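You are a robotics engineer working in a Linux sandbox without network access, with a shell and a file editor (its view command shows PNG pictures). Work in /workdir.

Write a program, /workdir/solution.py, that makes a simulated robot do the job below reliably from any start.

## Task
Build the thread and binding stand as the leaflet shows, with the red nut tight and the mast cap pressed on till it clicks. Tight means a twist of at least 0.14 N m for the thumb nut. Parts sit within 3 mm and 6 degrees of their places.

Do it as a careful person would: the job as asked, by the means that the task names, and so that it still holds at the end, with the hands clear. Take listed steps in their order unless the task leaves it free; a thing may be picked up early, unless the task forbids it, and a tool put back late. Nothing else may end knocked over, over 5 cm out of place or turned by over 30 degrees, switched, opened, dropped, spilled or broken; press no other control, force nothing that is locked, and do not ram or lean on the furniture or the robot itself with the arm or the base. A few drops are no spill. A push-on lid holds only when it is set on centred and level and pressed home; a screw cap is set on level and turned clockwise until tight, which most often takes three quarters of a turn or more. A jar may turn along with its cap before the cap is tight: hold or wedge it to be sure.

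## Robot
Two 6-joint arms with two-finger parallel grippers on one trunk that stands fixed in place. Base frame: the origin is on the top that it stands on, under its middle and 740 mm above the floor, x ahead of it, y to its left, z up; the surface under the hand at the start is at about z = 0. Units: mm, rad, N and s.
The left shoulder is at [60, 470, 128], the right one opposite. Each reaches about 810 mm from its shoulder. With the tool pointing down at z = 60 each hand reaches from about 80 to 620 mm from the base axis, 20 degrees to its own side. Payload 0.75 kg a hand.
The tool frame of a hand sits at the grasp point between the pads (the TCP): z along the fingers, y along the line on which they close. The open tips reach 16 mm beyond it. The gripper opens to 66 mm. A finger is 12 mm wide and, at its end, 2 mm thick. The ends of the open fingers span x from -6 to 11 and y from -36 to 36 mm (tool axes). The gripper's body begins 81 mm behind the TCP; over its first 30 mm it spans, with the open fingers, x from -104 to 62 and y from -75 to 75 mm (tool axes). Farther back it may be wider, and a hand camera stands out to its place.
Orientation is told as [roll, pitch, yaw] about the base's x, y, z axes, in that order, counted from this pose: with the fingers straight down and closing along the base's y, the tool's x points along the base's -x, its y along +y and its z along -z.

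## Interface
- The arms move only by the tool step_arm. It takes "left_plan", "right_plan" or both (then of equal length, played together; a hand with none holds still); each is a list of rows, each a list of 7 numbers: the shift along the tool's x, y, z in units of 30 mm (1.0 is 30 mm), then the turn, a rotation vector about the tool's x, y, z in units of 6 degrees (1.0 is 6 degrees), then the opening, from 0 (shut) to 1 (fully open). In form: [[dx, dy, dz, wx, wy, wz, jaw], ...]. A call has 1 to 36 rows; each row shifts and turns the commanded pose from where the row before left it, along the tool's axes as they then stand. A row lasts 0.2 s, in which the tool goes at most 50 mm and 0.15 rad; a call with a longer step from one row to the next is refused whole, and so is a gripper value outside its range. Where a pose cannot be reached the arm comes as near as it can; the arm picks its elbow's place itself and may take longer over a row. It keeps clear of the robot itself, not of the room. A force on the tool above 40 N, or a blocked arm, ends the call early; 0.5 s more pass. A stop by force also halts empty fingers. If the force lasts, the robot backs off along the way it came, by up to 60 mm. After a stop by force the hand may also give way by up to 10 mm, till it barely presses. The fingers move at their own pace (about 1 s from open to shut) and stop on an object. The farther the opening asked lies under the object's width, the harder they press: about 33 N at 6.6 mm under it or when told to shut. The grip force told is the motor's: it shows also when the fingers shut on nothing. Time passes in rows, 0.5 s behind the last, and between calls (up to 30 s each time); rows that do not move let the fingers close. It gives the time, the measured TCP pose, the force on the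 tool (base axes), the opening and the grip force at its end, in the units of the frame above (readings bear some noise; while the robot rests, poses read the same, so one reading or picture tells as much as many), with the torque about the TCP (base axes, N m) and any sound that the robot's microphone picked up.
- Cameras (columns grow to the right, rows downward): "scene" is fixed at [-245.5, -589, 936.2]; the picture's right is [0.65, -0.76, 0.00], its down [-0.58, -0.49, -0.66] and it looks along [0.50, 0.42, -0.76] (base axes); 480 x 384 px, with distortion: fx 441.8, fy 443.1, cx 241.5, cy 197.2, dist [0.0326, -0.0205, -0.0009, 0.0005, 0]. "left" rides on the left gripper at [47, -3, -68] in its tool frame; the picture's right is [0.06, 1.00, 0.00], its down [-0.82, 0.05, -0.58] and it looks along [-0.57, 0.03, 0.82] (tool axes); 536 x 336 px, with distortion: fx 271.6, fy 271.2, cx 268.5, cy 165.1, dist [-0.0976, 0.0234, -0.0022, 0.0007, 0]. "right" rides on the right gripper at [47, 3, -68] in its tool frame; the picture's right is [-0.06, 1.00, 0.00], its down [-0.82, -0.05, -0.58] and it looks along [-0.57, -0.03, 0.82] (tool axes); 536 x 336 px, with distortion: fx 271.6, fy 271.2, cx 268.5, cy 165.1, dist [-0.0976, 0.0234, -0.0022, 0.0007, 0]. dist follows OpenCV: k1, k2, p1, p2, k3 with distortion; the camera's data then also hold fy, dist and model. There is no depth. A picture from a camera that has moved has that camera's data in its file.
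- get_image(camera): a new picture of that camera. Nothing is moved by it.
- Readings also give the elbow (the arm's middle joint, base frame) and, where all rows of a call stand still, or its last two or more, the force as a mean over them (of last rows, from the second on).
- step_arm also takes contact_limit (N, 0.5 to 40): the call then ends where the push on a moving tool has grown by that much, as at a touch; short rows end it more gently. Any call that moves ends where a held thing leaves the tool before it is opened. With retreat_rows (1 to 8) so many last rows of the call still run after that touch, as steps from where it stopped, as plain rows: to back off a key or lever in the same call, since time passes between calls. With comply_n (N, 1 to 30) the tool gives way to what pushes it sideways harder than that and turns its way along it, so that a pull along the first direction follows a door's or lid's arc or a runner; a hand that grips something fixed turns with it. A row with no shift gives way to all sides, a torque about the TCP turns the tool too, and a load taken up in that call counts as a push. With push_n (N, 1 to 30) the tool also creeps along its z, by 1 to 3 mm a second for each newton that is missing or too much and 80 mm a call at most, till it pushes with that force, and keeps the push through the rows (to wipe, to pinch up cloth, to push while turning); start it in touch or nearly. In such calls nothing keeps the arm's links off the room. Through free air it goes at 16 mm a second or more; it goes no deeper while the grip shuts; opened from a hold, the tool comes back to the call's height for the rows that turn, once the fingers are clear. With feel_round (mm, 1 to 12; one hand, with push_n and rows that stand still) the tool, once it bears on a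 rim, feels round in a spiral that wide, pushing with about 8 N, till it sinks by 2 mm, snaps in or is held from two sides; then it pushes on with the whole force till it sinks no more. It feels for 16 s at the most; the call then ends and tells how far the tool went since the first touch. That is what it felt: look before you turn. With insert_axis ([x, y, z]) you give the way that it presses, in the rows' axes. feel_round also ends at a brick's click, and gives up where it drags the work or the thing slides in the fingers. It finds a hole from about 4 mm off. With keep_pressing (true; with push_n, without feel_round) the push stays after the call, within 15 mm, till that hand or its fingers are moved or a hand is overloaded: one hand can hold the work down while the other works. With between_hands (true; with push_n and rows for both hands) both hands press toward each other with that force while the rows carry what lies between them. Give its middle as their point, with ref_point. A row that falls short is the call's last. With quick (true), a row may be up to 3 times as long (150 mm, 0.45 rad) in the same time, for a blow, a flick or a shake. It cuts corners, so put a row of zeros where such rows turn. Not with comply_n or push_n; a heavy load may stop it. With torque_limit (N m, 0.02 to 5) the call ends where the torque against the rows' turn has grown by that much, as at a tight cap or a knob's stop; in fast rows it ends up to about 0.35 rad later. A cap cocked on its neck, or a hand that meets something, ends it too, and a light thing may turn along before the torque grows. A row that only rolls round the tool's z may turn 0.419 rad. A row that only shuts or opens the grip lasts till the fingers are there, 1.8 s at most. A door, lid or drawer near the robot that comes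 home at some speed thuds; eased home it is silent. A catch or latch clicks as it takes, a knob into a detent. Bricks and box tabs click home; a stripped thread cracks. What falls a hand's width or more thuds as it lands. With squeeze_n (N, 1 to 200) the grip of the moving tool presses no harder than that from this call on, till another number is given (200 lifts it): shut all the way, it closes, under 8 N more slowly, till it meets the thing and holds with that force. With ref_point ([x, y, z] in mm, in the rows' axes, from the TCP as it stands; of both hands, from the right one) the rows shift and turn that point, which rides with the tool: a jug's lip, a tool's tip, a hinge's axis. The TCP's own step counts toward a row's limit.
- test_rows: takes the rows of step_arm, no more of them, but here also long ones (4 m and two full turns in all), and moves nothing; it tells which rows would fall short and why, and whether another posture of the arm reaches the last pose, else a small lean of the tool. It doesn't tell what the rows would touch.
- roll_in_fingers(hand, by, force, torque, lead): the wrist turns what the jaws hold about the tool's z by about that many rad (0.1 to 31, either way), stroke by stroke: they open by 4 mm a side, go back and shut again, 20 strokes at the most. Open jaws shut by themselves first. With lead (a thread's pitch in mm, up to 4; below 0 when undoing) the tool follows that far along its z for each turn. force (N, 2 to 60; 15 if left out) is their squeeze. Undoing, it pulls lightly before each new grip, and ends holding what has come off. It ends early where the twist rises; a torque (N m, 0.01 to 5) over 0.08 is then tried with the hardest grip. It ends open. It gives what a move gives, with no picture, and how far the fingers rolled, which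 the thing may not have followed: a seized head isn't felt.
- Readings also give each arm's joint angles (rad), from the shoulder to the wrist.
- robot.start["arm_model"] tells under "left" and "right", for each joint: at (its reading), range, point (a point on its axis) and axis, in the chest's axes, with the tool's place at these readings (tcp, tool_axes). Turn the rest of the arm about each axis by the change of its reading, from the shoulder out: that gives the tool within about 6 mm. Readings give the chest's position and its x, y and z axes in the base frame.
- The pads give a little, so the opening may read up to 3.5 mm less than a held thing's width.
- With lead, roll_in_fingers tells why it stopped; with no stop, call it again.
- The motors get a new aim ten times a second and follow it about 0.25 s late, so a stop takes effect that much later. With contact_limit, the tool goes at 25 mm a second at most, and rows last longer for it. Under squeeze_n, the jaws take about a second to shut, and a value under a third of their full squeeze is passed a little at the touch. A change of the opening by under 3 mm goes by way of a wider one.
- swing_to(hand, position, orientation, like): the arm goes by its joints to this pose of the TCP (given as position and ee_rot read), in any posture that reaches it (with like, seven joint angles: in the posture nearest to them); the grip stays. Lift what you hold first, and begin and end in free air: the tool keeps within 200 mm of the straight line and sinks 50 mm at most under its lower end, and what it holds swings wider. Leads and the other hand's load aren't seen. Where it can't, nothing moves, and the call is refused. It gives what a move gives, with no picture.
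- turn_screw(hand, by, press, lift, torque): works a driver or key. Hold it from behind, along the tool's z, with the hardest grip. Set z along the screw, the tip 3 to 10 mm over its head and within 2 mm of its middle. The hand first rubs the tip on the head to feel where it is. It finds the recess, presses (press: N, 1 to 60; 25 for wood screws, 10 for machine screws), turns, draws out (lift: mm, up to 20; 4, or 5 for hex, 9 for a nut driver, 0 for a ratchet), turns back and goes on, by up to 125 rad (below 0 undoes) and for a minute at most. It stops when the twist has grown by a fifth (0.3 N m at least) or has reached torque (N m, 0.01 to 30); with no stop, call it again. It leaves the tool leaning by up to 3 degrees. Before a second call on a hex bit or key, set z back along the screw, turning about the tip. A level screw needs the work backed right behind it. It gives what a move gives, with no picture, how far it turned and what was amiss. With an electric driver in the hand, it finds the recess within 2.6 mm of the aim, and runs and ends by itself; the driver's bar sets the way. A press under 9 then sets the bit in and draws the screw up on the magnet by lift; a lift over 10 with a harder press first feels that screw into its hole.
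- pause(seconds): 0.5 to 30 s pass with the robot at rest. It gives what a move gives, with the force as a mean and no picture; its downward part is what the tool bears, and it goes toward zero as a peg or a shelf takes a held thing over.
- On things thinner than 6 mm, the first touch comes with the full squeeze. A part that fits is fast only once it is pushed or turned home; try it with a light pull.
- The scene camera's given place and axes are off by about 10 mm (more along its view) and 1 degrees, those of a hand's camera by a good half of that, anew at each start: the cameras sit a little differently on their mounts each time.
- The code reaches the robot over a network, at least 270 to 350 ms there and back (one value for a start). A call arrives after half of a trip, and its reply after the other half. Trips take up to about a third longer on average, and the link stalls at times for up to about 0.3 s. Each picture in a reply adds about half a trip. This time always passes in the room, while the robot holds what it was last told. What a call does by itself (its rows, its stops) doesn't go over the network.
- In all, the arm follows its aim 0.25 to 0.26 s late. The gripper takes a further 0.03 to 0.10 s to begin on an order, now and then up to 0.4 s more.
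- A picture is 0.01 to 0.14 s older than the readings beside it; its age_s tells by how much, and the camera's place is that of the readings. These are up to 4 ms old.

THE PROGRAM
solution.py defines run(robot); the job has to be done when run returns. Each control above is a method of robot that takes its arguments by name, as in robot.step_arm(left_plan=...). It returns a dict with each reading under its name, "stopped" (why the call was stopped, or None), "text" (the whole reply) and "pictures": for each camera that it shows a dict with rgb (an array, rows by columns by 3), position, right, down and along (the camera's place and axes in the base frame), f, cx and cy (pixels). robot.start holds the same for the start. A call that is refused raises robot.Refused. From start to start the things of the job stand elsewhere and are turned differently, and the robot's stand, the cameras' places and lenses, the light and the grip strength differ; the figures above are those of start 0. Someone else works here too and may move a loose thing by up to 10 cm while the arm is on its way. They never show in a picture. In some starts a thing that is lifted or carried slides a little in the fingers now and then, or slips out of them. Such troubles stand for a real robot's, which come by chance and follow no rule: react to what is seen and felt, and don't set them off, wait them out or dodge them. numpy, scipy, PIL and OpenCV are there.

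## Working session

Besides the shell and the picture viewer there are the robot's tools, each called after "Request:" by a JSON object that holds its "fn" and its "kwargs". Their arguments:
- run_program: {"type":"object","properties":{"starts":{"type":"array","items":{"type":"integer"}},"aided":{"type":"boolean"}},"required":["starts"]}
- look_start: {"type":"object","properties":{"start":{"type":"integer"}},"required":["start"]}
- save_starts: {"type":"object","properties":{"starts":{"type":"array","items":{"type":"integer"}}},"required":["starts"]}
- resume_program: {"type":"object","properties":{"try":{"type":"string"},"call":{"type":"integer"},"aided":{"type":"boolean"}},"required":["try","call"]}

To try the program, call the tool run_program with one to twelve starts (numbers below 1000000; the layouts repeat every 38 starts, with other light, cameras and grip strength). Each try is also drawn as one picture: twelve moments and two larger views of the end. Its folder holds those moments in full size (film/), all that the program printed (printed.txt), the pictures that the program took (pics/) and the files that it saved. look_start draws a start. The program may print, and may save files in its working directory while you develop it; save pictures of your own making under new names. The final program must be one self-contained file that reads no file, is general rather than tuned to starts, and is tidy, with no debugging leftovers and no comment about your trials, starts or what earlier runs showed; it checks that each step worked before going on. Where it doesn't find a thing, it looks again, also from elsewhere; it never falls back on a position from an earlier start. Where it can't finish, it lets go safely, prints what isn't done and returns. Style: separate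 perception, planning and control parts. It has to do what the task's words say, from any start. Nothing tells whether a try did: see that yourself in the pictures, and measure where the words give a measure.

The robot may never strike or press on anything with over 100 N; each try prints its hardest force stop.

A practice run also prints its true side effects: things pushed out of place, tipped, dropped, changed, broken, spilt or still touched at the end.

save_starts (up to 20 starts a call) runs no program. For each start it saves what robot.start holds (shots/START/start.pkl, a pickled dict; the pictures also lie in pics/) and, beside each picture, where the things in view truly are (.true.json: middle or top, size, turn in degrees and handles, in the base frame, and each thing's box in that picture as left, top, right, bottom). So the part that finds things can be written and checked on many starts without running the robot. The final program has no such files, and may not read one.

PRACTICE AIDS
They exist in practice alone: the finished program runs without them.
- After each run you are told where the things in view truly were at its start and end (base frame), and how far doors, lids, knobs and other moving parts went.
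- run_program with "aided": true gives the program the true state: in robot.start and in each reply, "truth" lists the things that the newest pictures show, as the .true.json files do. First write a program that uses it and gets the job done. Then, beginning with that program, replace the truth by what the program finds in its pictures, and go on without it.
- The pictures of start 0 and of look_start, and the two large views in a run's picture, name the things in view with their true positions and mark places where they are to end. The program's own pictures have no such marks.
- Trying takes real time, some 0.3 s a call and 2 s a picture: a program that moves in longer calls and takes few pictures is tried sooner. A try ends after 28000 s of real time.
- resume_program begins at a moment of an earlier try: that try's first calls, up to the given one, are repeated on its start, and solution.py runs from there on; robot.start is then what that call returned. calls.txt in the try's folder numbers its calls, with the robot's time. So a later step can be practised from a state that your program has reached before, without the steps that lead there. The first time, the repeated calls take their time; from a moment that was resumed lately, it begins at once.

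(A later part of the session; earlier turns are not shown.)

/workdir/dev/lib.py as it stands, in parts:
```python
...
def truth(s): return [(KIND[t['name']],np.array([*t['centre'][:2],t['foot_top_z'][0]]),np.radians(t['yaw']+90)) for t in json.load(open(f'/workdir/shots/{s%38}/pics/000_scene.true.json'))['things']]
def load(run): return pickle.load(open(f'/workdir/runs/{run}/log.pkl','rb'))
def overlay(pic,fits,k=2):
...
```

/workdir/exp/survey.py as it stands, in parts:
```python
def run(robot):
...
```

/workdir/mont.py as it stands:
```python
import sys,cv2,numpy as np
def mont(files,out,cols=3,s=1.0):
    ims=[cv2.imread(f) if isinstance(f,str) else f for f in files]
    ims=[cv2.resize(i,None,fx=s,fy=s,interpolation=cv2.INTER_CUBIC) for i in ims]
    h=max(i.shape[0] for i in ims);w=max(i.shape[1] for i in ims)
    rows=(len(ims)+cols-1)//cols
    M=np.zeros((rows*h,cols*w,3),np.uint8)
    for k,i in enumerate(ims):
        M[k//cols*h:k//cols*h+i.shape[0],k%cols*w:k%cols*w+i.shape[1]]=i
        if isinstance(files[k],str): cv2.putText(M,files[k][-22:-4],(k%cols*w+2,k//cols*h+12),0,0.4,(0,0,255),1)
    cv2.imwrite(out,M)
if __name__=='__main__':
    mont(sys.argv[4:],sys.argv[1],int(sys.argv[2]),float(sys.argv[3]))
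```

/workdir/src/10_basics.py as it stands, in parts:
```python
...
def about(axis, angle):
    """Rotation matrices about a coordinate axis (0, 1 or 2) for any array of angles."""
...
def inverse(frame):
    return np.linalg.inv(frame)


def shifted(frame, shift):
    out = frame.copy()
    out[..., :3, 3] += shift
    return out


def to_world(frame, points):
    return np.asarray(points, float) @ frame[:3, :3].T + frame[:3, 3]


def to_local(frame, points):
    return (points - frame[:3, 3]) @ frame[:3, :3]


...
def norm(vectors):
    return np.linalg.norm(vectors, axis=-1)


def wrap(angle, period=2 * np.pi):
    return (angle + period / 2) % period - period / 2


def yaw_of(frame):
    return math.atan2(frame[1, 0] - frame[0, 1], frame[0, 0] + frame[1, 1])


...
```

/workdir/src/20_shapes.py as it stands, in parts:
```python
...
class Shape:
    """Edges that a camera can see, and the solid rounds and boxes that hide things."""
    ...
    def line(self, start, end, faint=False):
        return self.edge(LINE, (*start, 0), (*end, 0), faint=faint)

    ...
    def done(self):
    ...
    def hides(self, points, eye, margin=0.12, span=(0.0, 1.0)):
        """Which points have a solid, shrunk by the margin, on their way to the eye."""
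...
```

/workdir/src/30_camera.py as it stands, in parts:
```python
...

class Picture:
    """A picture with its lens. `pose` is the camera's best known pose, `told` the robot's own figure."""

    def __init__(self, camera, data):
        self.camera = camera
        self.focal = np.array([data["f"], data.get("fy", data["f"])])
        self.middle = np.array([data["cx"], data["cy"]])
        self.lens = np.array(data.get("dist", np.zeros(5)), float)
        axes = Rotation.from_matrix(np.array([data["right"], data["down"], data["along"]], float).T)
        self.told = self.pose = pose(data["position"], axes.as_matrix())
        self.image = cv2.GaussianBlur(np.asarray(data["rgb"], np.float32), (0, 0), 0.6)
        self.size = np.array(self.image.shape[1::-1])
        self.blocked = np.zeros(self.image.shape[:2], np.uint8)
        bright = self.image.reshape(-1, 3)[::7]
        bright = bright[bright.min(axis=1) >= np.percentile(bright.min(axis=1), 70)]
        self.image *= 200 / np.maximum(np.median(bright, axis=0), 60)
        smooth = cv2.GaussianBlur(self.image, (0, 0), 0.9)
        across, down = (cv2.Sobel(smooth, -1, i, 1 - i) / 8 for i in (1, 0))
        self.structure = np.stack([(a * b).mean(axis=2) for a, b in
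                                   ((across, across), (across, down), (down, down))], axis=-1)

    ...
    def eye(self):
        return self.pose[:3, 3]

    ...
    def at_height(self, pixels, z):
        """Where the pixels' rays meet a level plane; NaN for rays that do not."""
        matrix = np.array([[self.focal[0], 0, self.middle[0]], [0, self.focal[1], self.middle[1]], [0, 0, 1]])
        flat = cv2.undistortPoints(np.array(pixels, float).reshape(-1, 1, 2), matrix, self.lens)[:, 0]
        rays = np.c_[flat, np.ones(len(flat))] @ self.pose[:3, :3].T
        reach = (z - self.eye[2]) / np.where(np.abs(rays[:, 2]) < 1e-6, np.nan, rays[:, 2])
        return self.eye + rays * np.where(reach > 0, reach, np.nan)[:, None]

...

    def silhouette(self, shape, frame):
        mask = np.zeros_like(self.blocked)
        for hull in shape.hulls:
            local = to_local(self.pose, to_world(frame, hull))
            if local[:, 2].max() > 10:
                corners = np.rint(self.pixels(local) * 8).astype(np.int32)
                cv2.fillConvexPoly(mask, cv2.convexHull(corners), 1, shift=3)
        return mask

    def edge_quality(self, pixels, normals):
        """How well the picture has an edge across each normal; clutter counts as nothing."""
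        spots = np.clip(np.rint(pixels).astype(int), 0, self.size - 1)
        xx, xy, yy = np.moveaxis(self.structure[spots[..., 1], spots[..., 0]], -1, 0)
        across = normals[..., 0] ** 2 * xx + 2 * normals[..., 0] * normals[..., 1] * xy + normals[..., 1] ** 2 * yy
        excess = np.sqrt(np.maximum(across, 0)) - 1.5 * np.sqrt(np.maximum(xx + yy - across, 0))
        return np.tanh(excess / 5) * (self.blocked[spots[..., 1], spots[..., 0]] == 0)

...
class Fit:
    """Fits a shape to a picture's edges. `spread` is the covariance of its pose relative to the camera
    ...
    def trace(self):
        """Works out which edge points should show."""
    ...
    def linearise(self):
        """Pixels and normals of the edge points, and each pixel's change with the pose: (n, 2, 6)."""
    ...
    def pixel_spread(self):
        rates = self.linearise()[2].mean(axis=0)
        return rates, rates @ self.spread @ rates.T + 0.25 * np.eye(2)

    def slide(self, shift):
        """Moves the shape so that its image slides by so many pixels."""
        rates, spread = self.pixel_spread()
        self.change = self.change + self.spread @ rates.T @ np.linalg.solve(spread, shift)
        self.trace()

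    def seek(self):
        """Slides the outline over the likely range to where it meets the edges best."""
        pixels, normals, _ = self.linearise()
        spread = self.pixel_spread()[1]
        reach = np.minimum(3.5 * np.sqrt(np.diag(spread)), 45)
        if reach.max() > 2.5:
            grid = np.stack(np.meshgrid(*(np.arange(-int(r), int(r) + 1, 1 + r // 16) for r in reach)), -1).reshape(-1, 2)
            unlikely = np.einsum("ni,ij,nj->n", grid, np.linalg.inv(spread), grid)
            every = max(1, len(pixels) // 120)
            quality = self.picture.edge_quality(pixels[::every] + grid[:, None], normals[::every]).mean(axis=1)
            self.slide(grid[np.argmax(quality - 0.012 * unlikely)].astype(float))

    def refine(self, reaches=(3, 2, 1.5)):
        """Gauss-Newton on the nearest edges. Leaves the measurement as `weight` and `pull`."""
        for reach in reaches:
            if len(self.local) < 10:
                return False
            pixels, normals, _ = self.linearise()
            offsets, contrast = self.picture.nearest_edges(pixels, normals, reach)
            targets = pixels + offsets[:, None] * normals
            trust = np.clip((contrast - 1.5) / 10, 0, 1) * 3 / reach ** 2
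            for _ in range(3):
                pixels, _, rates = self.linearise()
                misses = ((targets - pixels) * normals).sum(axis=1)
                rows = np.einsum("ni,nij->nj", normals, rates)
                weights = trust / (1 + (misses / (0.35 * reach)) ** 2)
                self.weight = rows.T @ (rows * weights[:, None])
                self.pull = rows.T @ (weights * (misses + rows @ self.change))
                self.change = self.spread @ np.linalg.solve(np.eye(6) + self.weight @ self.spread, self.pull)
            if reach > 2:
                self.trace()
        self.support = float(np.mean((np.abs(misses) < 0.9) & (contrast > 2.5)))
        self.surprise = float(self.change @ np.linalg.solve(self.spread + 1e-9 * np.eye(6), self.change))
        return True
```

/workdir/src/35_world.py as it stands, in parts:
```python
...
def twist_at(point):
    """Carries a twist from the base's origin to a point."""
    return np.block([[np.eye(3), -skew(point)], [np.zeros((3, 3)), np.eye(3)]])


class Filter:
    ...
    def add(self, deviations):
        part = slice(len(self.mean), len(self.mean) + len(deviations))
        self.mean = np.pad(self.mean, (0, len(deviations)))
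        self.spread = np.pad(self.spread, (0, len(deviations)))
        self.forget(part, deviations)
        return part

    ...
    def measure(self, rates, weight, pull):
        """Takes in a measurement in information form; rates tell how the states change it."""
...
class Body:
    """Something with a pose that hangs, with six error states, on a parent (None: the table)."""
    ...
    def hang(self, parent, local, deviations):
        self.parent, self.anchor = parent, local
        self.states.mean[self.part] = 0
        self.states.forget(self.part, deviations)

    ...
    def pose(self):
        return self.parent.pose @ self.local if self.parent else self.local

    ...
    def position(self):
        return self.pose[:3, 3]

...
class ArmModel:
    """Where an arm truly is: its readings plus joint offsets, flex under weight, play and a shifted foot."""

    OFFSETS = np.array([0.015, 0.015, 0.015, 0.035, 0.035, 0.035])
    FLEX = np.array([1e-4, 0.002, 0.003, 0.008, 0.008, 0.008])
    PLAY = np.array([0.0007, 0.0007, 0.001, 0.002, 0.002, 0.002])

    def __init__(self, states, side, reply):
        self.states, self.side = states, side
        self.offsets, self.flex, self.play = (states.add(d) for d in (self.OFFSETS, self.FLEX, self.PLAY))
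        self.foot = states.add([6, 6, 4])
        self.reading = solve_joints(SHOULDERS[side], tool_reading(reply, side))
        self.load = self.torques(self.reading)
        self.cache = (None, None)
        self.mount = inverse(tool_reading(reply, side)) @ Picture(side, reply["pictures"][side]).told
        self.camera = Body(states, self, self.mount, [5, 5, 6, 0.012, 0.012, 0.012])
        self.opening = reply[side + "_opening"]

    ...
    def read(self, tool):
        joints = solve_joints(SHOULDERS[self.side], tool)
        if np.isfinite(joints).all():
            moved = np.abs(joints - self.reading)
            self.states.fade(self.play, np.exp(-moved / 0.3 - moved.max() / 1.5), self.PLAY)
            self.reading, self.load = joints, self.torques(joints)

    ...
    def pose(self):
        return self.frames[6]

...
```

```bash
cd /workdir && cat >> src/20_shapes.py <<'E'

# A finger, from the middle of the closed jaws (tool axes): the edges that the hand's camera
# sees, and the corners of its blade and root.
FINGER_EDGES = np.array([[(8.5, 1.15, 15.15), (16.1, 18.35, -23.3)], [(9.0, 0, 14.4), (-1.1, -0.1, 14.3)],
                         [(-0.7, -0.25, 16.0), (-18.3, 4.7, -32.5)]])
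FINGER_HULLS = ([(9, 0, 15.5), (8.5, 1.3, 15.5), (-1, -0.2, 15.5), (20.5, 28, -45), (20, 5, -45),
                 (-30, 7.5, -62), (-30, 36, -62)],
                [(x, y, z) for x, z in ((19, -40), (26, -47), (26, -60), (-25, -62)) for y in (6.5, 42)])
PAD = np.array([4.0, 0.0, 15.5])        # middle of the fingertips' ends, in the tool frame


def finger_places(points, opening):
    """The points of both fingers at an opening."""
    return [(np.asarray(points, float) + (0, opening / 2, 0)) * (1, side, 1) for side in (-1, 1)]


def jaws_shape(opening):
    shape = Shape()
    for start, end in np.vstack(finger_places(FINGER_EDGES, opening)):
        shape.line(start + 0.1 * (end - start), end - 0.1 * (end - start))
    return shape.done()
E
python - <<'E'
p='/workdir/src/30_camera.py';s=open(p).read()
s=s.replace('''    def silhouette(self, shape, frame):
        mask = np.zeros_like(self.blocked)
        for hull in shape.hulls:
            local = to_local(self.pose, to_world(frame, hull))
''','''    def silhouette(self, hulls, frame):
        mask = np.zeros_like(self.blocked)
        for hull in hulls:
            local = to_local(self.pose, to_world(frame, hull))
''')
s=s.replace('''    def edge_quality(''','''    def block_fingers(self, tool, opening, margin):
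        hulls = [hull for corners in FINGER_HULLS for hull in finger_places(corners, opening)]
        shares = np.linspace(0, 1, 8)[:, None, None, None]
        hulls = [(hull[:, None] * shares + hull * (1 - shares)).reshape(-1, 3) for hull in hulls]
        self.blocked |= grown(self.silhouette(hulls, tool), margin)

    def edge_quality(''')
s=s.replace('''class Picture:''','''def grown(mask, pixels):
    return cv2.dilate(mask, cv2.getStructuringElement(cv2.MORPH_ELLIPSE, (2 * pixels + 1,) * 2))


class Picture:''')
open(p,'w').write(s)
p='/workdir/src/35_world.py';s=open(p).read()
s=s.replace("[0.015, 0.015, 0.015, 0.035, 0.035, 0.035]","[0.012, 0.008, 0.007, 0.04, 0.03, 0.045]").replace("[1e-4, 0.002, 0.003, 0.008, 0.008, 0.008]","[1e-4, 0.0015, 0.002, 0.005, 0.004, 0.004]")
s=s.replace("        self.foot = states.add([6, 6, 4])\n","        self.foot = states.add([6, 4, 3])\n        states.mean[self.flex][4] = -0.005\n").replace("[5, 5, 6, 0.012, 0.012, 0.012]","[5, 4, 6, 0.007, 0.007, 0.007]")
open(p,'w').write(s)
E
cat > t.py <<'E'
exec(open('/workdir/dev/lib.py').read())
R=pickle.load(open('dev/cal.pkl','rb'))
ims=[]
for run,h in(('008_start2','left'),('008_start14','right'),('007_start1','left'),('008_start30','right')):
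    P=[p for p in R[run]['pics'] if p[0]==h]
    for i in(6,-5 if run[2]=='8' else -3,-4 if run[2]=='8' else -1):
        pic=Picture(h,P[i][1]); pic.pose=R[run]['told'][h]
        f=Fit(pic,jaws_shape(P[i][2]),np.eye(4),np.diag(np.square([5,4,6,.007,.007,.007])))
        f.seek(); f.refine((12,8,5,3,2,1.5))
        pic.block_fingers(f.frame,P[i][2],3)
        ims.append(overlay(pic,[(f,True,'%.2f %.1f'%(f.support,f.surprise))],1))
mont(ims,'v/a.png',3,1)
E
python t.py
```

```text
(no output)
```

View /workdir/v/a.png

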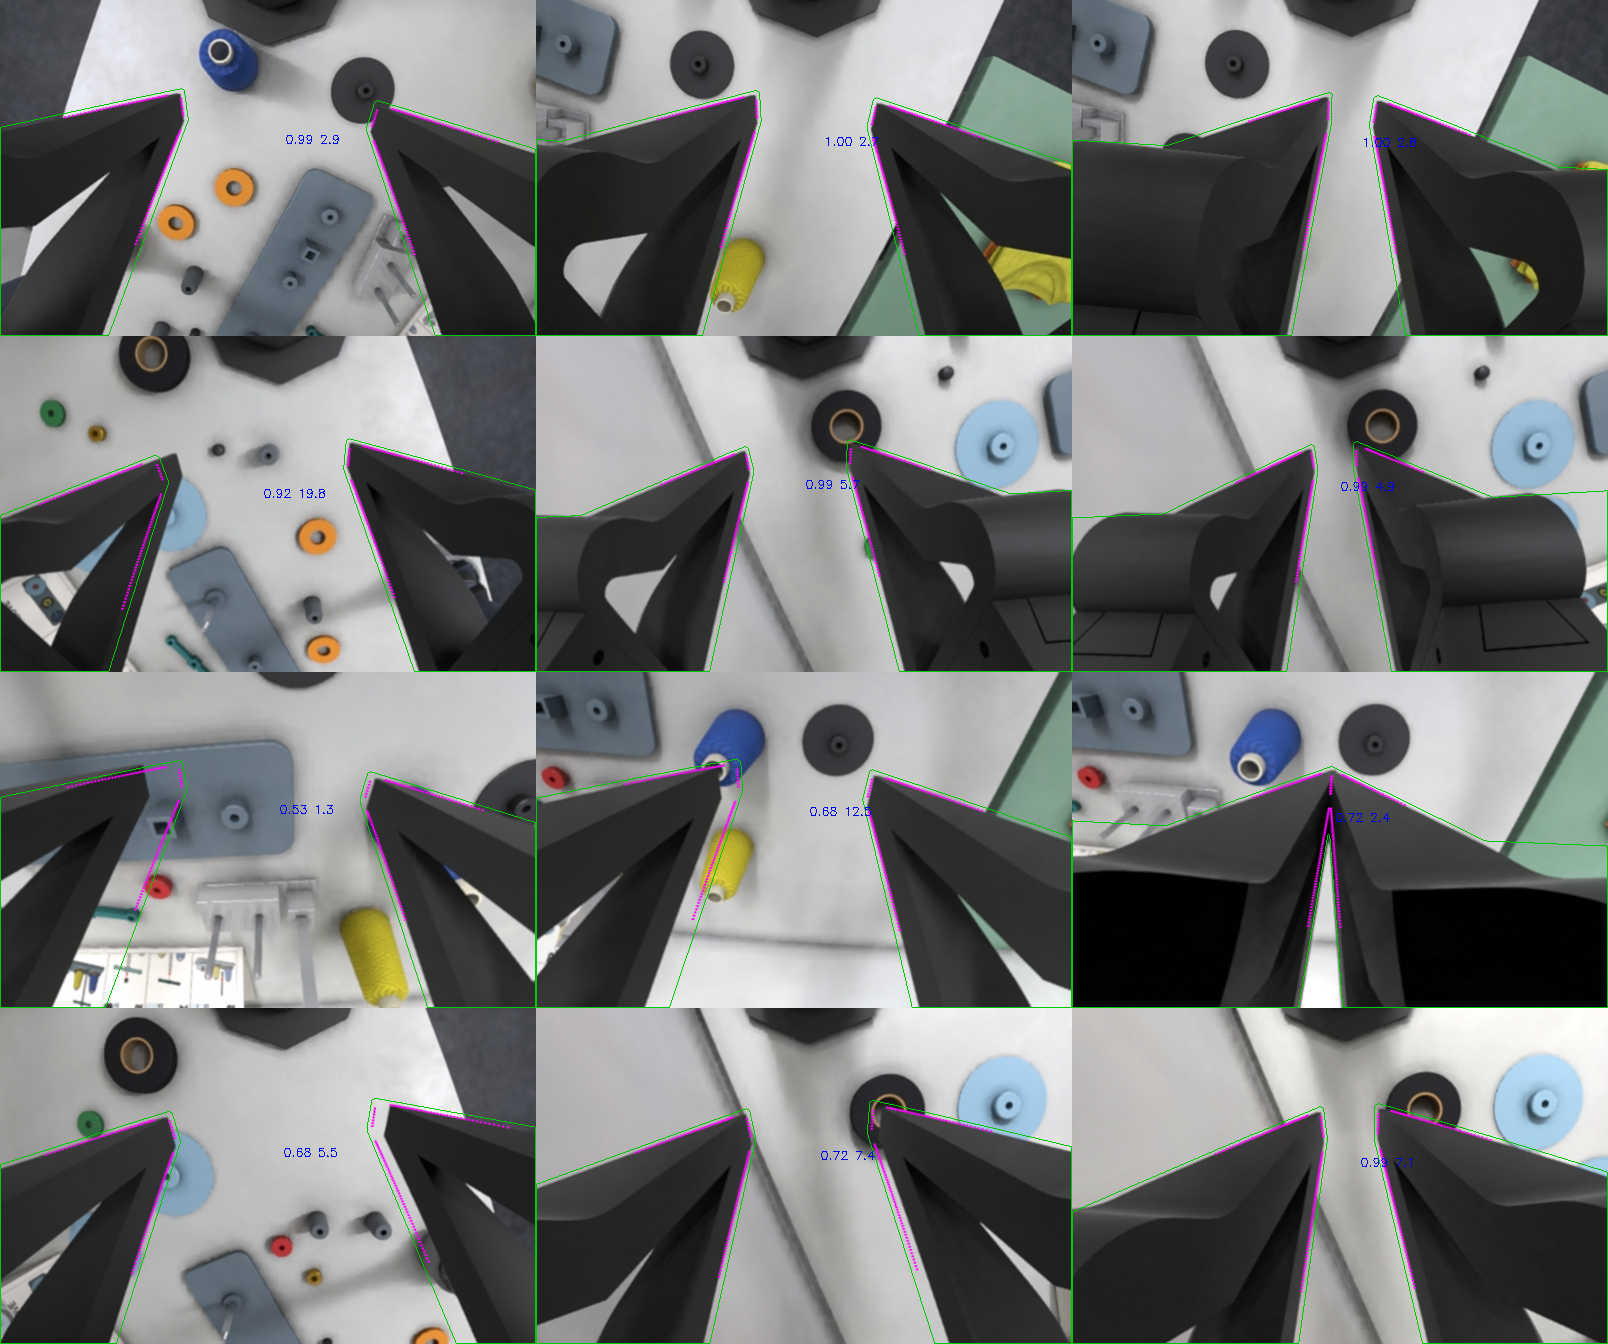

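```bash
cd /workdir && python - <<'E'
p='/workdir/src/30_camera.py';s=open(p).read()
a=s.index('    def seek(self):');b=s.index('    def refine(')
s=s[:a]+'''    def seek(self):
        """Slides and stretches the outline over its likely range to where it meets the edges best."""
        pixels, normals, rates = (values[::max(1, len(self.local) // 120)] for values in self.linearise())
        mean_rates, spread = self.pixel_spread()
        reach = np.minimum(3.5 * np.sqrt(np.diag(spread)), 50)
        if reach.max() < 2.5:
            return
        gain = self.spread @ mean_rates.T @ np.linalg.inv(spread)
        rest = self.spread - gain @ mean_rates @ self.spread
        rows = np.einsum("ni,nij->nj", normals, rates)
        variances, patterns = np.linalg.eigh(rows @ rest @ rows.T)
        stretch = rest @ rows.T @ patterns[:, -1] / math.sqrt(variances[-1] + 1e-9)
        steps = min(int(3 * math.sqrt(abs(variances[-1]) / len(rows)) / 2), 8)
        axes = [np.arange(-(r // step), r // step + 1) * step for r, step in zip(reach, 1 + (reach > 16))]
        grid = np.stack(np.meshgrid(*axes), axis=-1).reshape(-1, 2)
        unlikely = np.einsum("ni,ij,nj->n", grid, np.linalg.inv(spread), grid)
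        grid, unlikely = grid[unlikely < 14], unlikely[unlikely < 14]
        best = (-np.inf, None)
        for amount in np.arange(-steps, steps + 1) * 3 / (steps + 0.5):
            changes = grid @ gain.T + amount * stretch
            moved = pixels + np.einsum("nij,kj->kni", rates, changes, optimize=True)
            merit = self.picture.edge_quality(moved, normals).mean(axis=1) - 0.012 * (unlikely + amount ** 2)
            best = max(best, (merit.max(), changes[merit.argmax()]), key=lambda option: option[0])
        self.change = self.change + best[1]
        self.trace()

'''+s[b:]
open(p,'w').write(s)
E
cat > t.py <<'E'
exec(open('/workdir/dev/lib.py').read())
R=pickle.load(open('dev/cal.pkl','rb'))
col={}
for run in R:
    for h in SHOULDERS:
        P=[p for p in R[run]['pics'] if p[0]==h]; o=[]
        for i in(0,2,6,-5 if run[2]=='8' else -3):
            pic=Picture(h,P[i][1]); pic.pose=R[run]['told'][h]; t=time.time()
            f=Fit(pic,jaws_shape(P[i][2]),np.eye(4),np.diag(np.square([5,4,6,.007,.007,.007])))
            f.seek(); f.refine((6,4,3,2,1.5)); o.append([f.support,*(inverse(f.frame)@pic.pose)[:3,3]])
        o=np.array(o)
        if o[:,0].min()<.9 or np.ptp(o[:,1:],axis=0).max()>1.2: print(run,h,o,time.time()-t)
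    for o in R[run]['out']:
        if not o['ok']: continue
        h,d,op=R[run]['pics'][o['pic']]; pic=Picture(h,d); pic.pose=R[run]['mount'][h]; pic.block_fingers(np.eye(4),op,5)
        m=pic.silhouette(SHAPES[o['kind']].hulls,pic.pose@o['frame']); m=cv2.erode(m,np.ones((3,3),np.uint8))&(1-pic.blocked)
        if m.sum()>20: col.setdefault(o['kind'],[]).append(np.percentile(pic.image[m>0],[25,50,75],axis=0))
for k,v in col.items():
    v=np.array(v)[:,1]+8; F=np.c_[np.log(v[:,0]/v[:,1]),np.log(v[:,2]/v[:,1]),np.log(v.mean(1)/208)]
    print(k,len(v),np.median(v-8,0).round(),np.percentile(F,[1,50,99],axis=0).T.round(2).tolist())
E
OMP_NUM_THREADS=1 python t.py
```

```text
008_start30 left [[  1.    47.93  -3.23 -69.13]
 [  0.96  47.94  -3.19 -69.22]
 [  0.87  47.93  -3.07 -69.08]
 [  0.98  48.08  -3.08 -69.54]] 0.6663820743560791
disc 270 [138. 171. 195.] [[-0.22, -0.2, -0.15], [0.1, 0.12, 0.14], [-0.35, -0.17, 0.02]]
blue cone 113 [ 45.  66. 120.] [[-0.42, -0.37, -0.22], [0.49, 0.56, 0.6], [-1.2, -0.9, -0.68]]
yellow cone 90 [158. 148.  45.] [[0.03, 0.06, 0.08], [-1.19, -1.11, -0.68], [-0.73, -0.52, -0.32]]
plate 209 [52. 53. 55.] [[-0.04, -0.02, -0.0], [0.02, 0.03, 0.05], [-1.43, -1.23, -0.91]]
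pin 263 [118. 120. 123.] [[-0.03, -0.02, 0.0], [-0.0, 0.02, 0.04], [-0.63, -0.49, -0.31]]
mast 112 [131. 133. 134.] [[-0.03, -0.01, 0.02], [-0.02, 0.01, 0.03], [-0.61, -0.39, -0.22]]
foam 290 [215. 138.  55.] [[0.35, 0.43, 0.47], [-0.89, -0.84, -0.72], [-0.63, -0.37, -0.27]]
holder 235 [76. 79. 83.] [[-0.05, -0.04, -0.01], [0.02, 0.05, 0.07], [-1.13, -0.87, -0.6]]
collar 115 [121.  95.  38.] [[0.06, 0.23, 0.26], [-0.95, -0.82, -0.5], [-0.97, -0.81, -0.19]]
roll 62 [32. 31. 34.] [[-0.02, 0.01, 0.05], [-0.01, 0.06, 0.09], [-1.9, -1.65, -1.27]]
felt 77 [ 53. 108.  67.] [[-0.69, -0.65, -0.59], [-0.45, -0.43, -0.41], [-1.21, -0.9, -0.75]]
guide 10 [ 55. 106. 106.] [[-0.66, -0.63, -0.54], [0.0, 0.01, 0.01], [-0.8, -0.77, -0.68]]
```

```bash
cd /workdir && cat > t.py <<'E'
exec(open('/workdir/dev/lib.py').read())
R=pickle.load(open('dev/cal.pkl','rb'))
P=[p for p in R['008_start3']['pics'] if p[0]=='right']
pic=Picture('right',P[1][1])
def feat(u,v,r=1):
    c=np.median(pic.image[v-r:v+r+1,u-r:u+r+1].reshape(-1,3),0)+8; return np.r_[np.log(c[0]/c[1]),np.log(c[2]/c[1]),np.log(c.mean()/208)]
print('base',feat(215,140),feat(300,230),'cap',feat(341,33))
pic=Picture('right',P[8][1]); print('nut',feat(268,168),feat(280,174),'core',feat(198,199,0),feat(224,198,0),feat(211,212,0))
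ims=[]
for run in('008_start3','008_start24','008_start13','008_start30'):
    P=[p for p in R[run]['pics'] if p[0]=='right']; ims.append(P[-2][1]['rgb'][...,::-1])
    ims.append([r for r in load(run) if 'scene' in r['pictures']][-1]['pictures']['scene']['rgb'][...,::-1])
mont(ims,'v/a.png',4,.9)
E
OMP_NUM_THREADS=1 python t.py
```

```text
base [-0.12  0.1  -0.52] [-0.1   0.09 -0.54] cap [-0.02  0.07 -1.22]
nut [ 1.15  0.04 -0.81] [ 1.11  0.02 -0.86] core [ 0.24 -0.39 -1.37] [ 0.16 -0.2  -0.65] [ 0.19 -0.29 -0.65]
```

View /workdir/v/a.png

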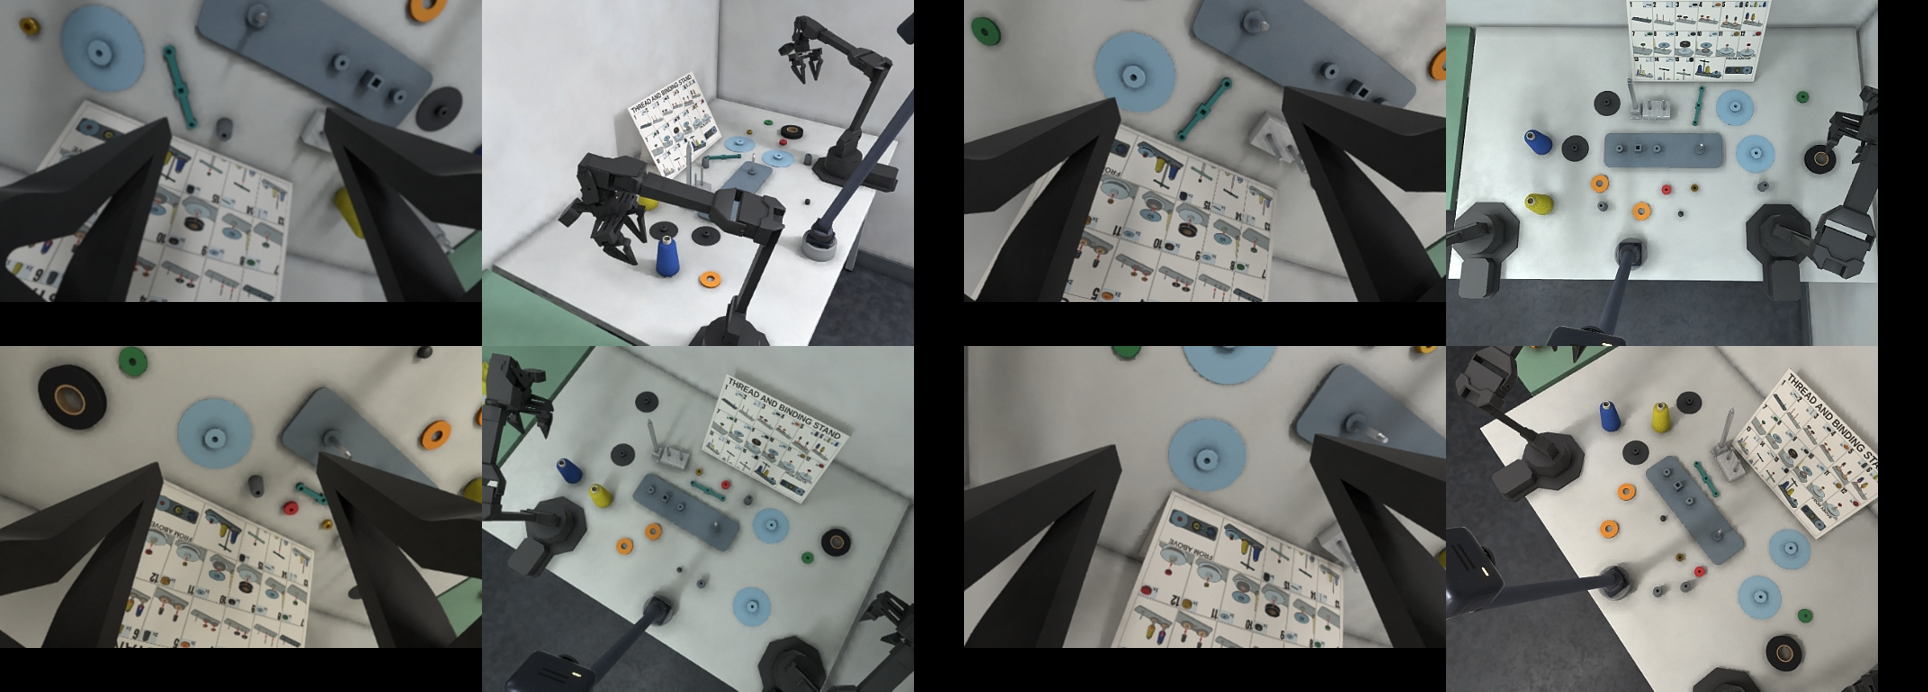

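```bash
cd /workdir && cat > src/38_scene.py <<'E'


# ======================================================================================
# Perception 3: finding things by colour and following them by their edges
# ======================================================================================

# log(red / green), log(blue / green), leeway of both, and the range of log brightness (table: 0)
COLOURS = {
    "base": (-0.12, 0.10, 0.07, -1.0, -0.25), "disc": (-0.19, 0.12, 0.08, -0.6, 0.3),
    "blue cone": (-0.36, 0.55, 0.22, -1.7, -0.3), "yellow cone": (0.06, -1.05, 0.3, -1.3, 0.0),
    "foam": (0.42, -0.82, 0.2, -1.0, 0.0), "felt": (-0.62, -0.42, 0.22, -1.6, -0.5),
    "guide": (-0.6, 0.01, 0.24, -1.6, -0.4), "nut": (1.05, 0.04, 0.42, -1.6, -0.4),
    "collar": (0.22, -0.8, 0.34, -1.7, 0.0), "roll": (0.01, 0.06, 0.12, -2.6, -1.1),
    "plate": (-0.02, 0.03, 0.08, -1.8, -0.75), "holder": (-0.04, 0.05, 0.08, -1.6, -0.5),
    "cap": (-0.02, 0.05, 0.1, -2.3, -0.7)}
COUNTS = {"pin": 2, "plate": 2, "foam": 2, "holder": 2, "disc": 2}
TURN_MATTERS = ("base", "rack", "guide", "mast", "leaflet")
TABLE = ((-90, 800), (-780, 660))
POST = np.array([0.0, 0.0])


def colour_mask(picture, kind):
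    red, blue, leeway, darkest, brightest = COLOURS[kind]
    shades = picture.shades
    return ((np.hypot(shades[..., 0] - red, shades[..., 1] - blue) < leeway)
            & (shades[..., 2] > darkest) & (shades[..., 2] < brightest))


def resting(kind, across):
    """Deviations of a thing that lies on something level."""
    return [across, across, 0.02, 1e-4, 1e-4, across / 200 if kind in TURN_MATTERS else 1e-5]


class Thing(Body):
    """A part. `place` is "table", "rack", "hand" or "stand"; `evidence` counts good sightings."""

    def __init__(self, states, kind, parent, local, deviations, place="table"):
        super().__init__(states, parent, local, deviations)
        self.kind, self.shape, self.place, self.evidence = kind, SHAPES[kind], place, 0.0


class World:
    def __init__(self, start):
        self.states = Filter()
        self.arms = {side: ArmModel(self.states, side, start) for side in SHOULDERS}
        self.things = []
        self.trial = Body(self.states, None, np.eye(4), np.zeros(6))
        self.sought = set(COLOURS)

    def add(self, kind, parent, local, deviations, place="table"):
        self.things.append(Thing(self.states, kind, parent, local, deviations, place))
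        return self.things[-1]

    def all(self, kind, *places):
        """The things of a kind, the best attested first."""
        found = [thing for thing in self.things if thing.kind == kind and (not places or thing.place in places)]
        return sorted(found, key=lambda thing: -thing.evidence)

    def one(self, kind):
        return next(iter(self.all(kind)), None)

    def relative_spread(self, body, other, point):
        rates = twist_at(point) @ (body.rates() - other.rates())
        return rates, rates @ self.states.spread @ rates.T

    def prepare(self, picture, body, shape):
        """A fit for a body, with the rates of its measurement and the doubt that no picture removes."""
        camera = self.arms[picture.camera].camera
        picture.pose, frame = camera.pose, body.pose
        rates, spread = self.relative_spread(body, camera, frame[:3, 3])
        sight = to_world(frame, shape.centre) - picture.eye
        floor = np.diag([(0.03 + 0.0005 * norm(sight)) ** 2] * 3 + [0.003 ** 2] * 3)
        floor[:3, :3] += 0.005 ** 2 * np.outer(sight, sight)
        carry = twist_at(frame[:3, 3] - to_world(frame, shape.centre))
        floor = carry @ floor @ carry.T
        blockers = [(thing.shape, thing.pose) for thing in self.things if thing is not body and body.part != thing.part]
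        return Fit(picture, shape, frame, spread + floor, blockers), rates, floor

    def accept(self, fit, rates, floor):
        damping = np.linalg.inv(np.eye(6) + fit.weight @ floor)
        self.states.measure(rates, damping @ fit.weight, damping @ fit.pull)
        fit.picture.pose = self.arms[fit.picture.camera].camera.pose

    def calibrate_fingers(self, picture):
        """Places the camera relative to the fingers by their edges."""
        arm = self.arms[picture.camera]
        picture.pose, picture.blocked[:] = arm.camera.pose, 0
        rates, spread = self.relative_spread(arm, arm.camera, arm.pose[:3, 3])
        floor = np.diag(np.square([0.3, 0.3, 0.4, 0.003, 0.003, 0.003]))
        fit = Fit(picture, jaws_shape(picture.opening), arm.pose, spread + floor)
        fit.seek()
        good = fit.refine((5, 3, 2, 1.5)) and fit.support > 0.85 and fit.surprise < 30
        if good:
            self.accept(fit, rates, floor)
        return good

    def aim(self, picture):
        """Sets the camera's arm to its posture in the picture and marks what the robot itself hides."""
        arm = self.arms[picture.camera]
        arm.read(picture.told @ inverse(arm.mount))
        picture.pose, picture.blocked[:] = arm.camera.pose, 0
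        picture.block_fingers(arm.pose, picture.opening, 4)

    def track(self, picture, thing):
        """Measures a known thing. True if it is there, False if it should show but does not fit, else None."""
        if norm(thing.position - picture.eye) > (750 if thing.kind in ("base", "leaflet") else 600):
            return None
        fit, rates, floor = self.prepare(picture, thing, thing.shape)
        if len(fit.local) < 16 or (fit.share < 0.3 and thing.place == "table" and thing.kind in COLOURS.keys() - {"base"}):
            return None
        fit.seek()
        good = fit.refine() and fit.support > 0.55 and fit.surprise < 25
        picture.fits.append((fit, good, thing.kind))
        if good:
            self.accept(fit, rates, floor)
            thing.evidence += fit.support * fit.share
        return good

    def absorb(self, picture):
        """Updates everything that a picture shows; returns the things that were measured."""
        self.aim(picture)
        order = sorted(self.things, key=lambda thing: (thing.kind not in COLOURS, -thing.shape.radius))
        verdicts = {thing: self.track(picture, thing) for thing in order}
        free = picture.blocked == 0
        for thing, verdict in verdicts.items():
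            if verdict is False and thing.place == "table" and self.is_gone(picture, thing):
                self.things.remove(thing)
            elif verdict is not False or thing.place != "table":
                free &= grown(picture.silhouette(thing.shape.hulls, thing.pose), 2) == 0
        found = [thing for kind in COLOURS if kind in self.sought for thing in self.discover(picture, kind, free)]
        return [thing for thing, verdict in verdicts.items() if verdict] + found

    def is_gone(self, picture, thing):
        """Whether the picture shows bare table where the thing should be."""
        area = (picture.silhouette(thing.shape.hulls, thing.pose) > 0) & (picture.blocked == 0)
        if thing.kind not in COLOURS or area.sum() < 40:
            return False
        shades = picture.shades[area]
        return np.mean((shades[:, 2] > -0.35) & (norm(shades[:, :2]) < 0.06)) > 0.75

    def discover(self, picture, kind, free):
        """New things of a kind among the free pixels, which shrink by what is found."""
        colour, found, shape = colour_mask(picture, kind), [], SHAPES[kind]
        blobs = cv2.morphologyEx((colour & free).astype(np.uint8), cv2.MORPH_OPEN, np.ones((3, 3), np.uint8))
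        count, labels, stats, centres = cv2.connectedComponentsWithStats(blobs)
        for blob in np.argsort(-stats[1:, 4])[:8] + 1:
            spot = picture.at_height(centres[blob], shape.centre[2])[0]
            if (stats[blob, 4] < 14 or not all(low < v < high for v, (low, high) in zip(spot, TABLE))
                    or norm(spot - picture.eye) > 620):
                continue
            yaw = 0.0
            if kind == "guide":
                cloud = picture.at_height(np.argwhere(labels == blob)[:, ::-1], shape.centre[2])
                along = np.linalg.eigh(np.cov(np.nan_to_num(cloud[:, :2] - spot[:2]).T))[1][:, 1]
                yaw = wrap(math.atan2(along[1], along[0]) - np.pi / 2, np.pi)
            frame = pose((*spot[:2], 0), about(2, yaw))
            if not 0.2 < stats[blob, 4] / (picture.silhouette(shape.hulls, frame).sum() + 1) < 2.5:
                continue
            frame = self.cover(picture, shape, frame, np.where(colour & free, 1.0, -1.0 * free))
            thing = self.confirm(picture, kind, frame, colour, free)
            if thing:
                free &= grown(picture.silhouette(shape.hulls, thing.pose), 2) == 0
                found.append(thing)
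        return found

    @staticmethod
    def cover(picture, shape, frame, merit):
        """Shifts a shape over the table till its silhouette covers the most merit."""
        for reach in (0.6, 0.15, 0.05):
            mask = picture.silhouette(shape.hulls, frame)
            left, top, width, height = cv2.boundingRect(mask)
            if not width:
                break
            pad = int(reach * max(width, height)) + 2
            area = np.pad(merit.astype(np.float32), pad)[top:top + height + 2 * pad, left:left + width + 2 * pad]
            scores = cv2.matchTemplate(area, mask[top:top + height, left:left + width].astype(np.float32), cv2.TM_CCORR)
            steps = np.arange(-pad, pad + 1)
            shift = np.array(cv2.minMaxLoc(scores - 0.02 * np.hypot(steps, steps[:, None]))[3]) - pad
            middle = np.array([left + width / 2, top + height / 2])
            ends = picture.at_height([middle, middle + shift], shape.centre[2])
            frame = shifted(frame, np.nan_to_num(ends[1] - ends[0]))
        return frame

    def confirm(self, picture, kind, frame, colour, free):
        """Adds a thing near this pose if its edges and colour bear it out."""
        shape = SHAPES[kind]
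        rivals = [thing for thing in self.things if thing.place == "table" and thing.kind in COLOURS
                  and norm(thing.position - frame[:3, 3]) < thing.shape.high[0] + shape.high[0] - 4]
        self.trial.hang(None, frame, resting(kind, 10))
        fit, rates, floor = self.prepare(picture, self.trial, shape)
        fit.blockers = [(solid, where) for solid, where in fit.blockers
                        if all(norm(where[:3, 3] - rival.position) > 0.01 for rival in rivals)]
        fit.trace()
        if not fit.refine((10, 7, 5, 3, 2, 1.5) if kind == "base" else (4, 3, 2, 1.5)):
            return None
        body = picture.silhouette(shape.hulls, fit.frame)
        inner, ring = (grown(1 - body, 1) == 0) & free, (grown(body, 5) > grown(body, 2)) & free
        good = (fit.support > 0.7 and fit.share > (0.3 if kind == "base" else 0.6) and fit.surprise < 25
                and inner.any() and colour[inner].mean() > 0.55 and ring.any() and colour[ring].mean() < 0.3
                and all(rival.kind == kind or rival.evidence < 1.5 for rival in rivals))
        picture.fits.append((fit, good, "new " + kind))
        if not good:
            return None
        self.things = [thing for thing in self.things if thing not in rivals]
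        thing = self.add(kind, None, frame, resting(kind, 10))
        self.accept(fit, self.relative_spread(thing, self.arms[picture.camera].camera, frame[:3, 3])[0], floor)
        thing.evidence = fit.support * fit.share
        return thing
E
python - <<'E'
p='/workdir/src/30_camera.py';s=open(p).read()
s=s.replace("def __init__(self, camera, data):\n        self.camera = camera","def __init__(self, camera, data, opening=0.0):\n        self.camera, self.opening, self.fits = camera, opening, []")
s=s.replace("        smooth = cv2.GaussianBlur(self.image","        red, green, blue = np.log(self.image + 8).transpose(2, 0, 1)\n        self.shades = np.stack([red - green, blue - green, np.log((self.image.mean(axis=2) + 8) / 208)], axis=-1)\n        smooth = cv2.GaussianBlur(self.image")
a=s.index('    def slide(');b=s.index('    def seek(');s=s[:a]+s[b:]
open(p,'w').write(s)
p='/workdir/src/38_scene.py';s=open(p).read()
s=s.replace(" if thing is not body and body.part != thing.part]"," if thing is not body]")
open(p,'w').write(s)
E
cat >> dev/lib.py <<'E'
def pics_of(log):
    out=[]
    for r in log:
        if 'left_opening' in r and 'right_opening' in r: last=r
        for h,d in r['pictures'].items():
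            if h!='scene': out.append(Picture(h,d,last[h+'_opening']))
    return out
def show(pic,k=1): return overlay(pic,[(f,ok,'%s %.2f %.0f'%(n,f.support,f.surprise)) for f,ok,n in pic.fits],k)
E
cat > t2.py <<'E'
exec(open('/workdir/dev/lib.py').read())
def survey(run):
    log=load(run); W=World(log[0]); P=pics_of(log)
    for p in sorted(P,key=lambda p:p.opening)[:4]+P[2:6]:
        W.aim(p); W.calibrate_fingers(p)
    for p in P: W.absorb(p)
    return W,P
if __name__=='__main__':
  for run in sys.argv[1:] or [r[5:] for r in sorted(glob.glob('runs/008_*'))]:
    s=int(run.split('start')[1]); t=time.time(); W,P=survey(run); T=truth(s); E=[];msg=''
    for k in COLOURS:
        A=W.all(k); n=COUNTS.get(k,1)
        if len(A)!=n or A[-1].evidence<1.5: msg+=f' {k}:'+str([(a.position[:2].round().tolist(),round(float(a.evidence),1)) for a in A])
    for k,p,y in T:
        if k in COLOURS and W.all(k): E.append(min([a.position-p for a in W.all(k)],key=norm))
    E=np.array(E); m=np.median(E,0)
    print(run,round(time.time()-t),W.one('base').position[:2],round(np.degrees(yaw_of(W.one('base').pose)),1),'bias',m[:2],'max',norm(E-m).max().round(1),msg)
    if len(sys.argv)>1: mont([show(p) for p in P[:12]],'v/a.png',3,1)
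E
OMP_NUM_THREADS=1 python t2.py
```

```text
008_start10 19 [287.98 -97.68] 0.3 bias [-1.47  0.13] max 3.3  cap:[([340.0, -482.0], 2.9), ([669.0, -183.0], 1.0), ([609.0, -347.0], 0.8), ([610.0, -320.0], 0.8), ([738.0, -233.0], 0.8), ([498.0, -20.0], 0.8), ([487.0, 21.0], 0.8), ([525.0, -4.0], 0.8), ([591.0, -341.0], 0.8), ([430.0, 55.0], 0.8)]
008_start13 14 [342.53 102.07] -0.0 bias [ 2.64 -0.01] max 2.4  cap:[([153.0, 12.0], 2.0), ([758.0, -21.0], 1.0)]
008_start14 14 [340.47   2.23] -0.3 bias [-0.54  0.68] max 3.8  cap:[([223.0, -327.0], 4.6), ([727.0, -64.0], 1.0), ([738.0, -146.0], 1.0), ([628.0, -247.0], 0.7)]
008_start2 14 [287.59  51.33] -0.0 bias [-2.34 -1.05] max 1.9  cap:[([196.0, -118.0], 5.0), ([683.0, -11.0], 1.0), ([396.0, 184.0], 0.8), ([741.0, 111.0], 0.7)]
008_start20 15 [ 342.14 -101.73] -0.1 bias [ 2.18 -3.92] max 1.4  cap:[([128.0, -327.0], 2.0), ([737.0, -193.0], 1.0), ([496.0, 67.0], 0.8), ([636.0, -237.0], 0.8), ([696.0, -168.0], 0.8), ([667.0, -326.0], 0.7), ([496.0, 17.0], 0.7), ([446.0, 83.0], 0.7), ([456.0, 67.0], 0.7)]
008_start24 14 [338.17 -96.58] 0.3 bias [-1.77  0.4 ] max 6.2  cap:[([127.0, -157.0], 4.0), ([741.0, -190.0], 1.0), ([634.0, -230.0], 0.8), ([466.0, -30.0], 0.8)]
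008_start3 13 [ 340.42 -149.64] 0.3 bias [ 2.12 -1.58] max 399.4  holder:[([525.0, -242.0], 3.4)] cap:[([106.0, -215.0], 3.0), ([437.0, -24.0], 0.7)]
008_start30 14 [341.98  52.  ] -0.2 bias [1.44 0.05] max 3.6  cap:[([243.0, 82.0], 6.0), ([741.0, -38.0], 1.0), ([667.0, -179.0], 0.8)]
008_start34 16 [ 238.17 -102.26] -0.2 bias [-1.9  -4.52] max 3.5  collar:[([348.0, -262.0], 10.6), ([713.0, -354.0], 0.9)] cap:[([56.0, -263.0], 2.0), ([612.0, -186.0], 1.0), ([678.0, -250.0], 0.8), ([376.0, -3.0], 0.8), ([162.0, 63.0], 0.8)]
008_start37 13 [334.9   52.85] 0.1 bias [-4.91  0.54] max 1.7  yellow cone:[([610.0, 276.0], 1.4)]
008_start6 15 [338.53 -97.51] -0.1 bias [-1.23  0.49] max 3.6  collar:[([478.0, -277.0], 5.7), ([651.0, -233.0], 0.6)] cap:[([449.0, -82.0], 1.0), ([749.0, -195.0], 1.0), ([555.0, 92.0], 0.9), ([519.0, 54.0], 0.8)]
008_start9 17 [337.57 104.77] 0.6 bias [-2.14  2.66] max 3.9  cap:[([513.0, -66.0], 1.0), ([753.0, -33.0], 1.0)]
```

```bash
cd /workdir && cat > t.py <<'E'
exec(open('/workdir/t2.py').read().split("if __name__")[0])
for run,uv in(('008_start3',[(84,100),(293,183)]),('008_start13',[(156,478-346),(314,551-346)]),('008_start30',[(1171-964,491-346)])):
    W,P=survey(run); p=[p for p in P if p.camera=='right'][-2]; b=W.one('base').position
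    print(p.at_height(np.array(uv)/.9,2)-b)
    if run=='008_start13':
        sc=Picture('scene',[r for r in load(run) if 'scene' in r['pictures']][-1]['pictures']['scene'])
        B=sc.at_height(np.array([(1686-1446,450-346),(1808-1446,502-346)])/.9,2); print('scene bottom',B-b)
        for z in(200,240,260,280,300): print(z,sc.at_height(np.array([(1725-1446,374-346),(1852-1446,427-346)])/.9,z)-b)
    sc=Picture('scene',[r for r in load(run) if 'scene' in r['pictures']][-1]['pictures']['scene'])
    cv2.imwrite('v/%s.png'%run,cv2.resize(sc.image[...,::-1],None,fx=2,fy=2,interpolation=cv2.INTER_CUBIC))
mont(['v/008_start3.png','v/008_start13.png'],'v/a.png',2,1)
E
OMP_NUM_THREADS=1 python t.py
```

```text
[[ 242.31 -333.41    2.  ]
 [ 247.21   94.48    2.  ]]
[[ 247.55 -342.72    2.  ]
 [ 242.96   79.29    2.  ]]
scene bottom [[ 267.95    5.61    2.  ]
 [ 313.16 -473.72    2.  ]]
200 [[ 477.87   -7.8   200.  ]
 [ 509.6  -443.31  200.  ]]
240 [[ 447.65  -15.97  240.  ]
 [ 478.09 -433.74  240.  ]]
260 [[ 432.54  -20.05  260.  ]
 [ 462.33 -428.95  260.  ]]
280 [[ 417.43  -24.14  280.  ]
 [ 446.58 -424.16  280.  ]]
300 [[ 402.32  -28.22  300.  ]
 [ 430.82 -419.37  300.  ]]
[[ 249.3  -313.42    2.  ]][ WARN:0@15.502] global loadsave.cpp:1063 imwrite_ Unsupported depth image for selected encoder is fallbacked to CV_8U.
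```

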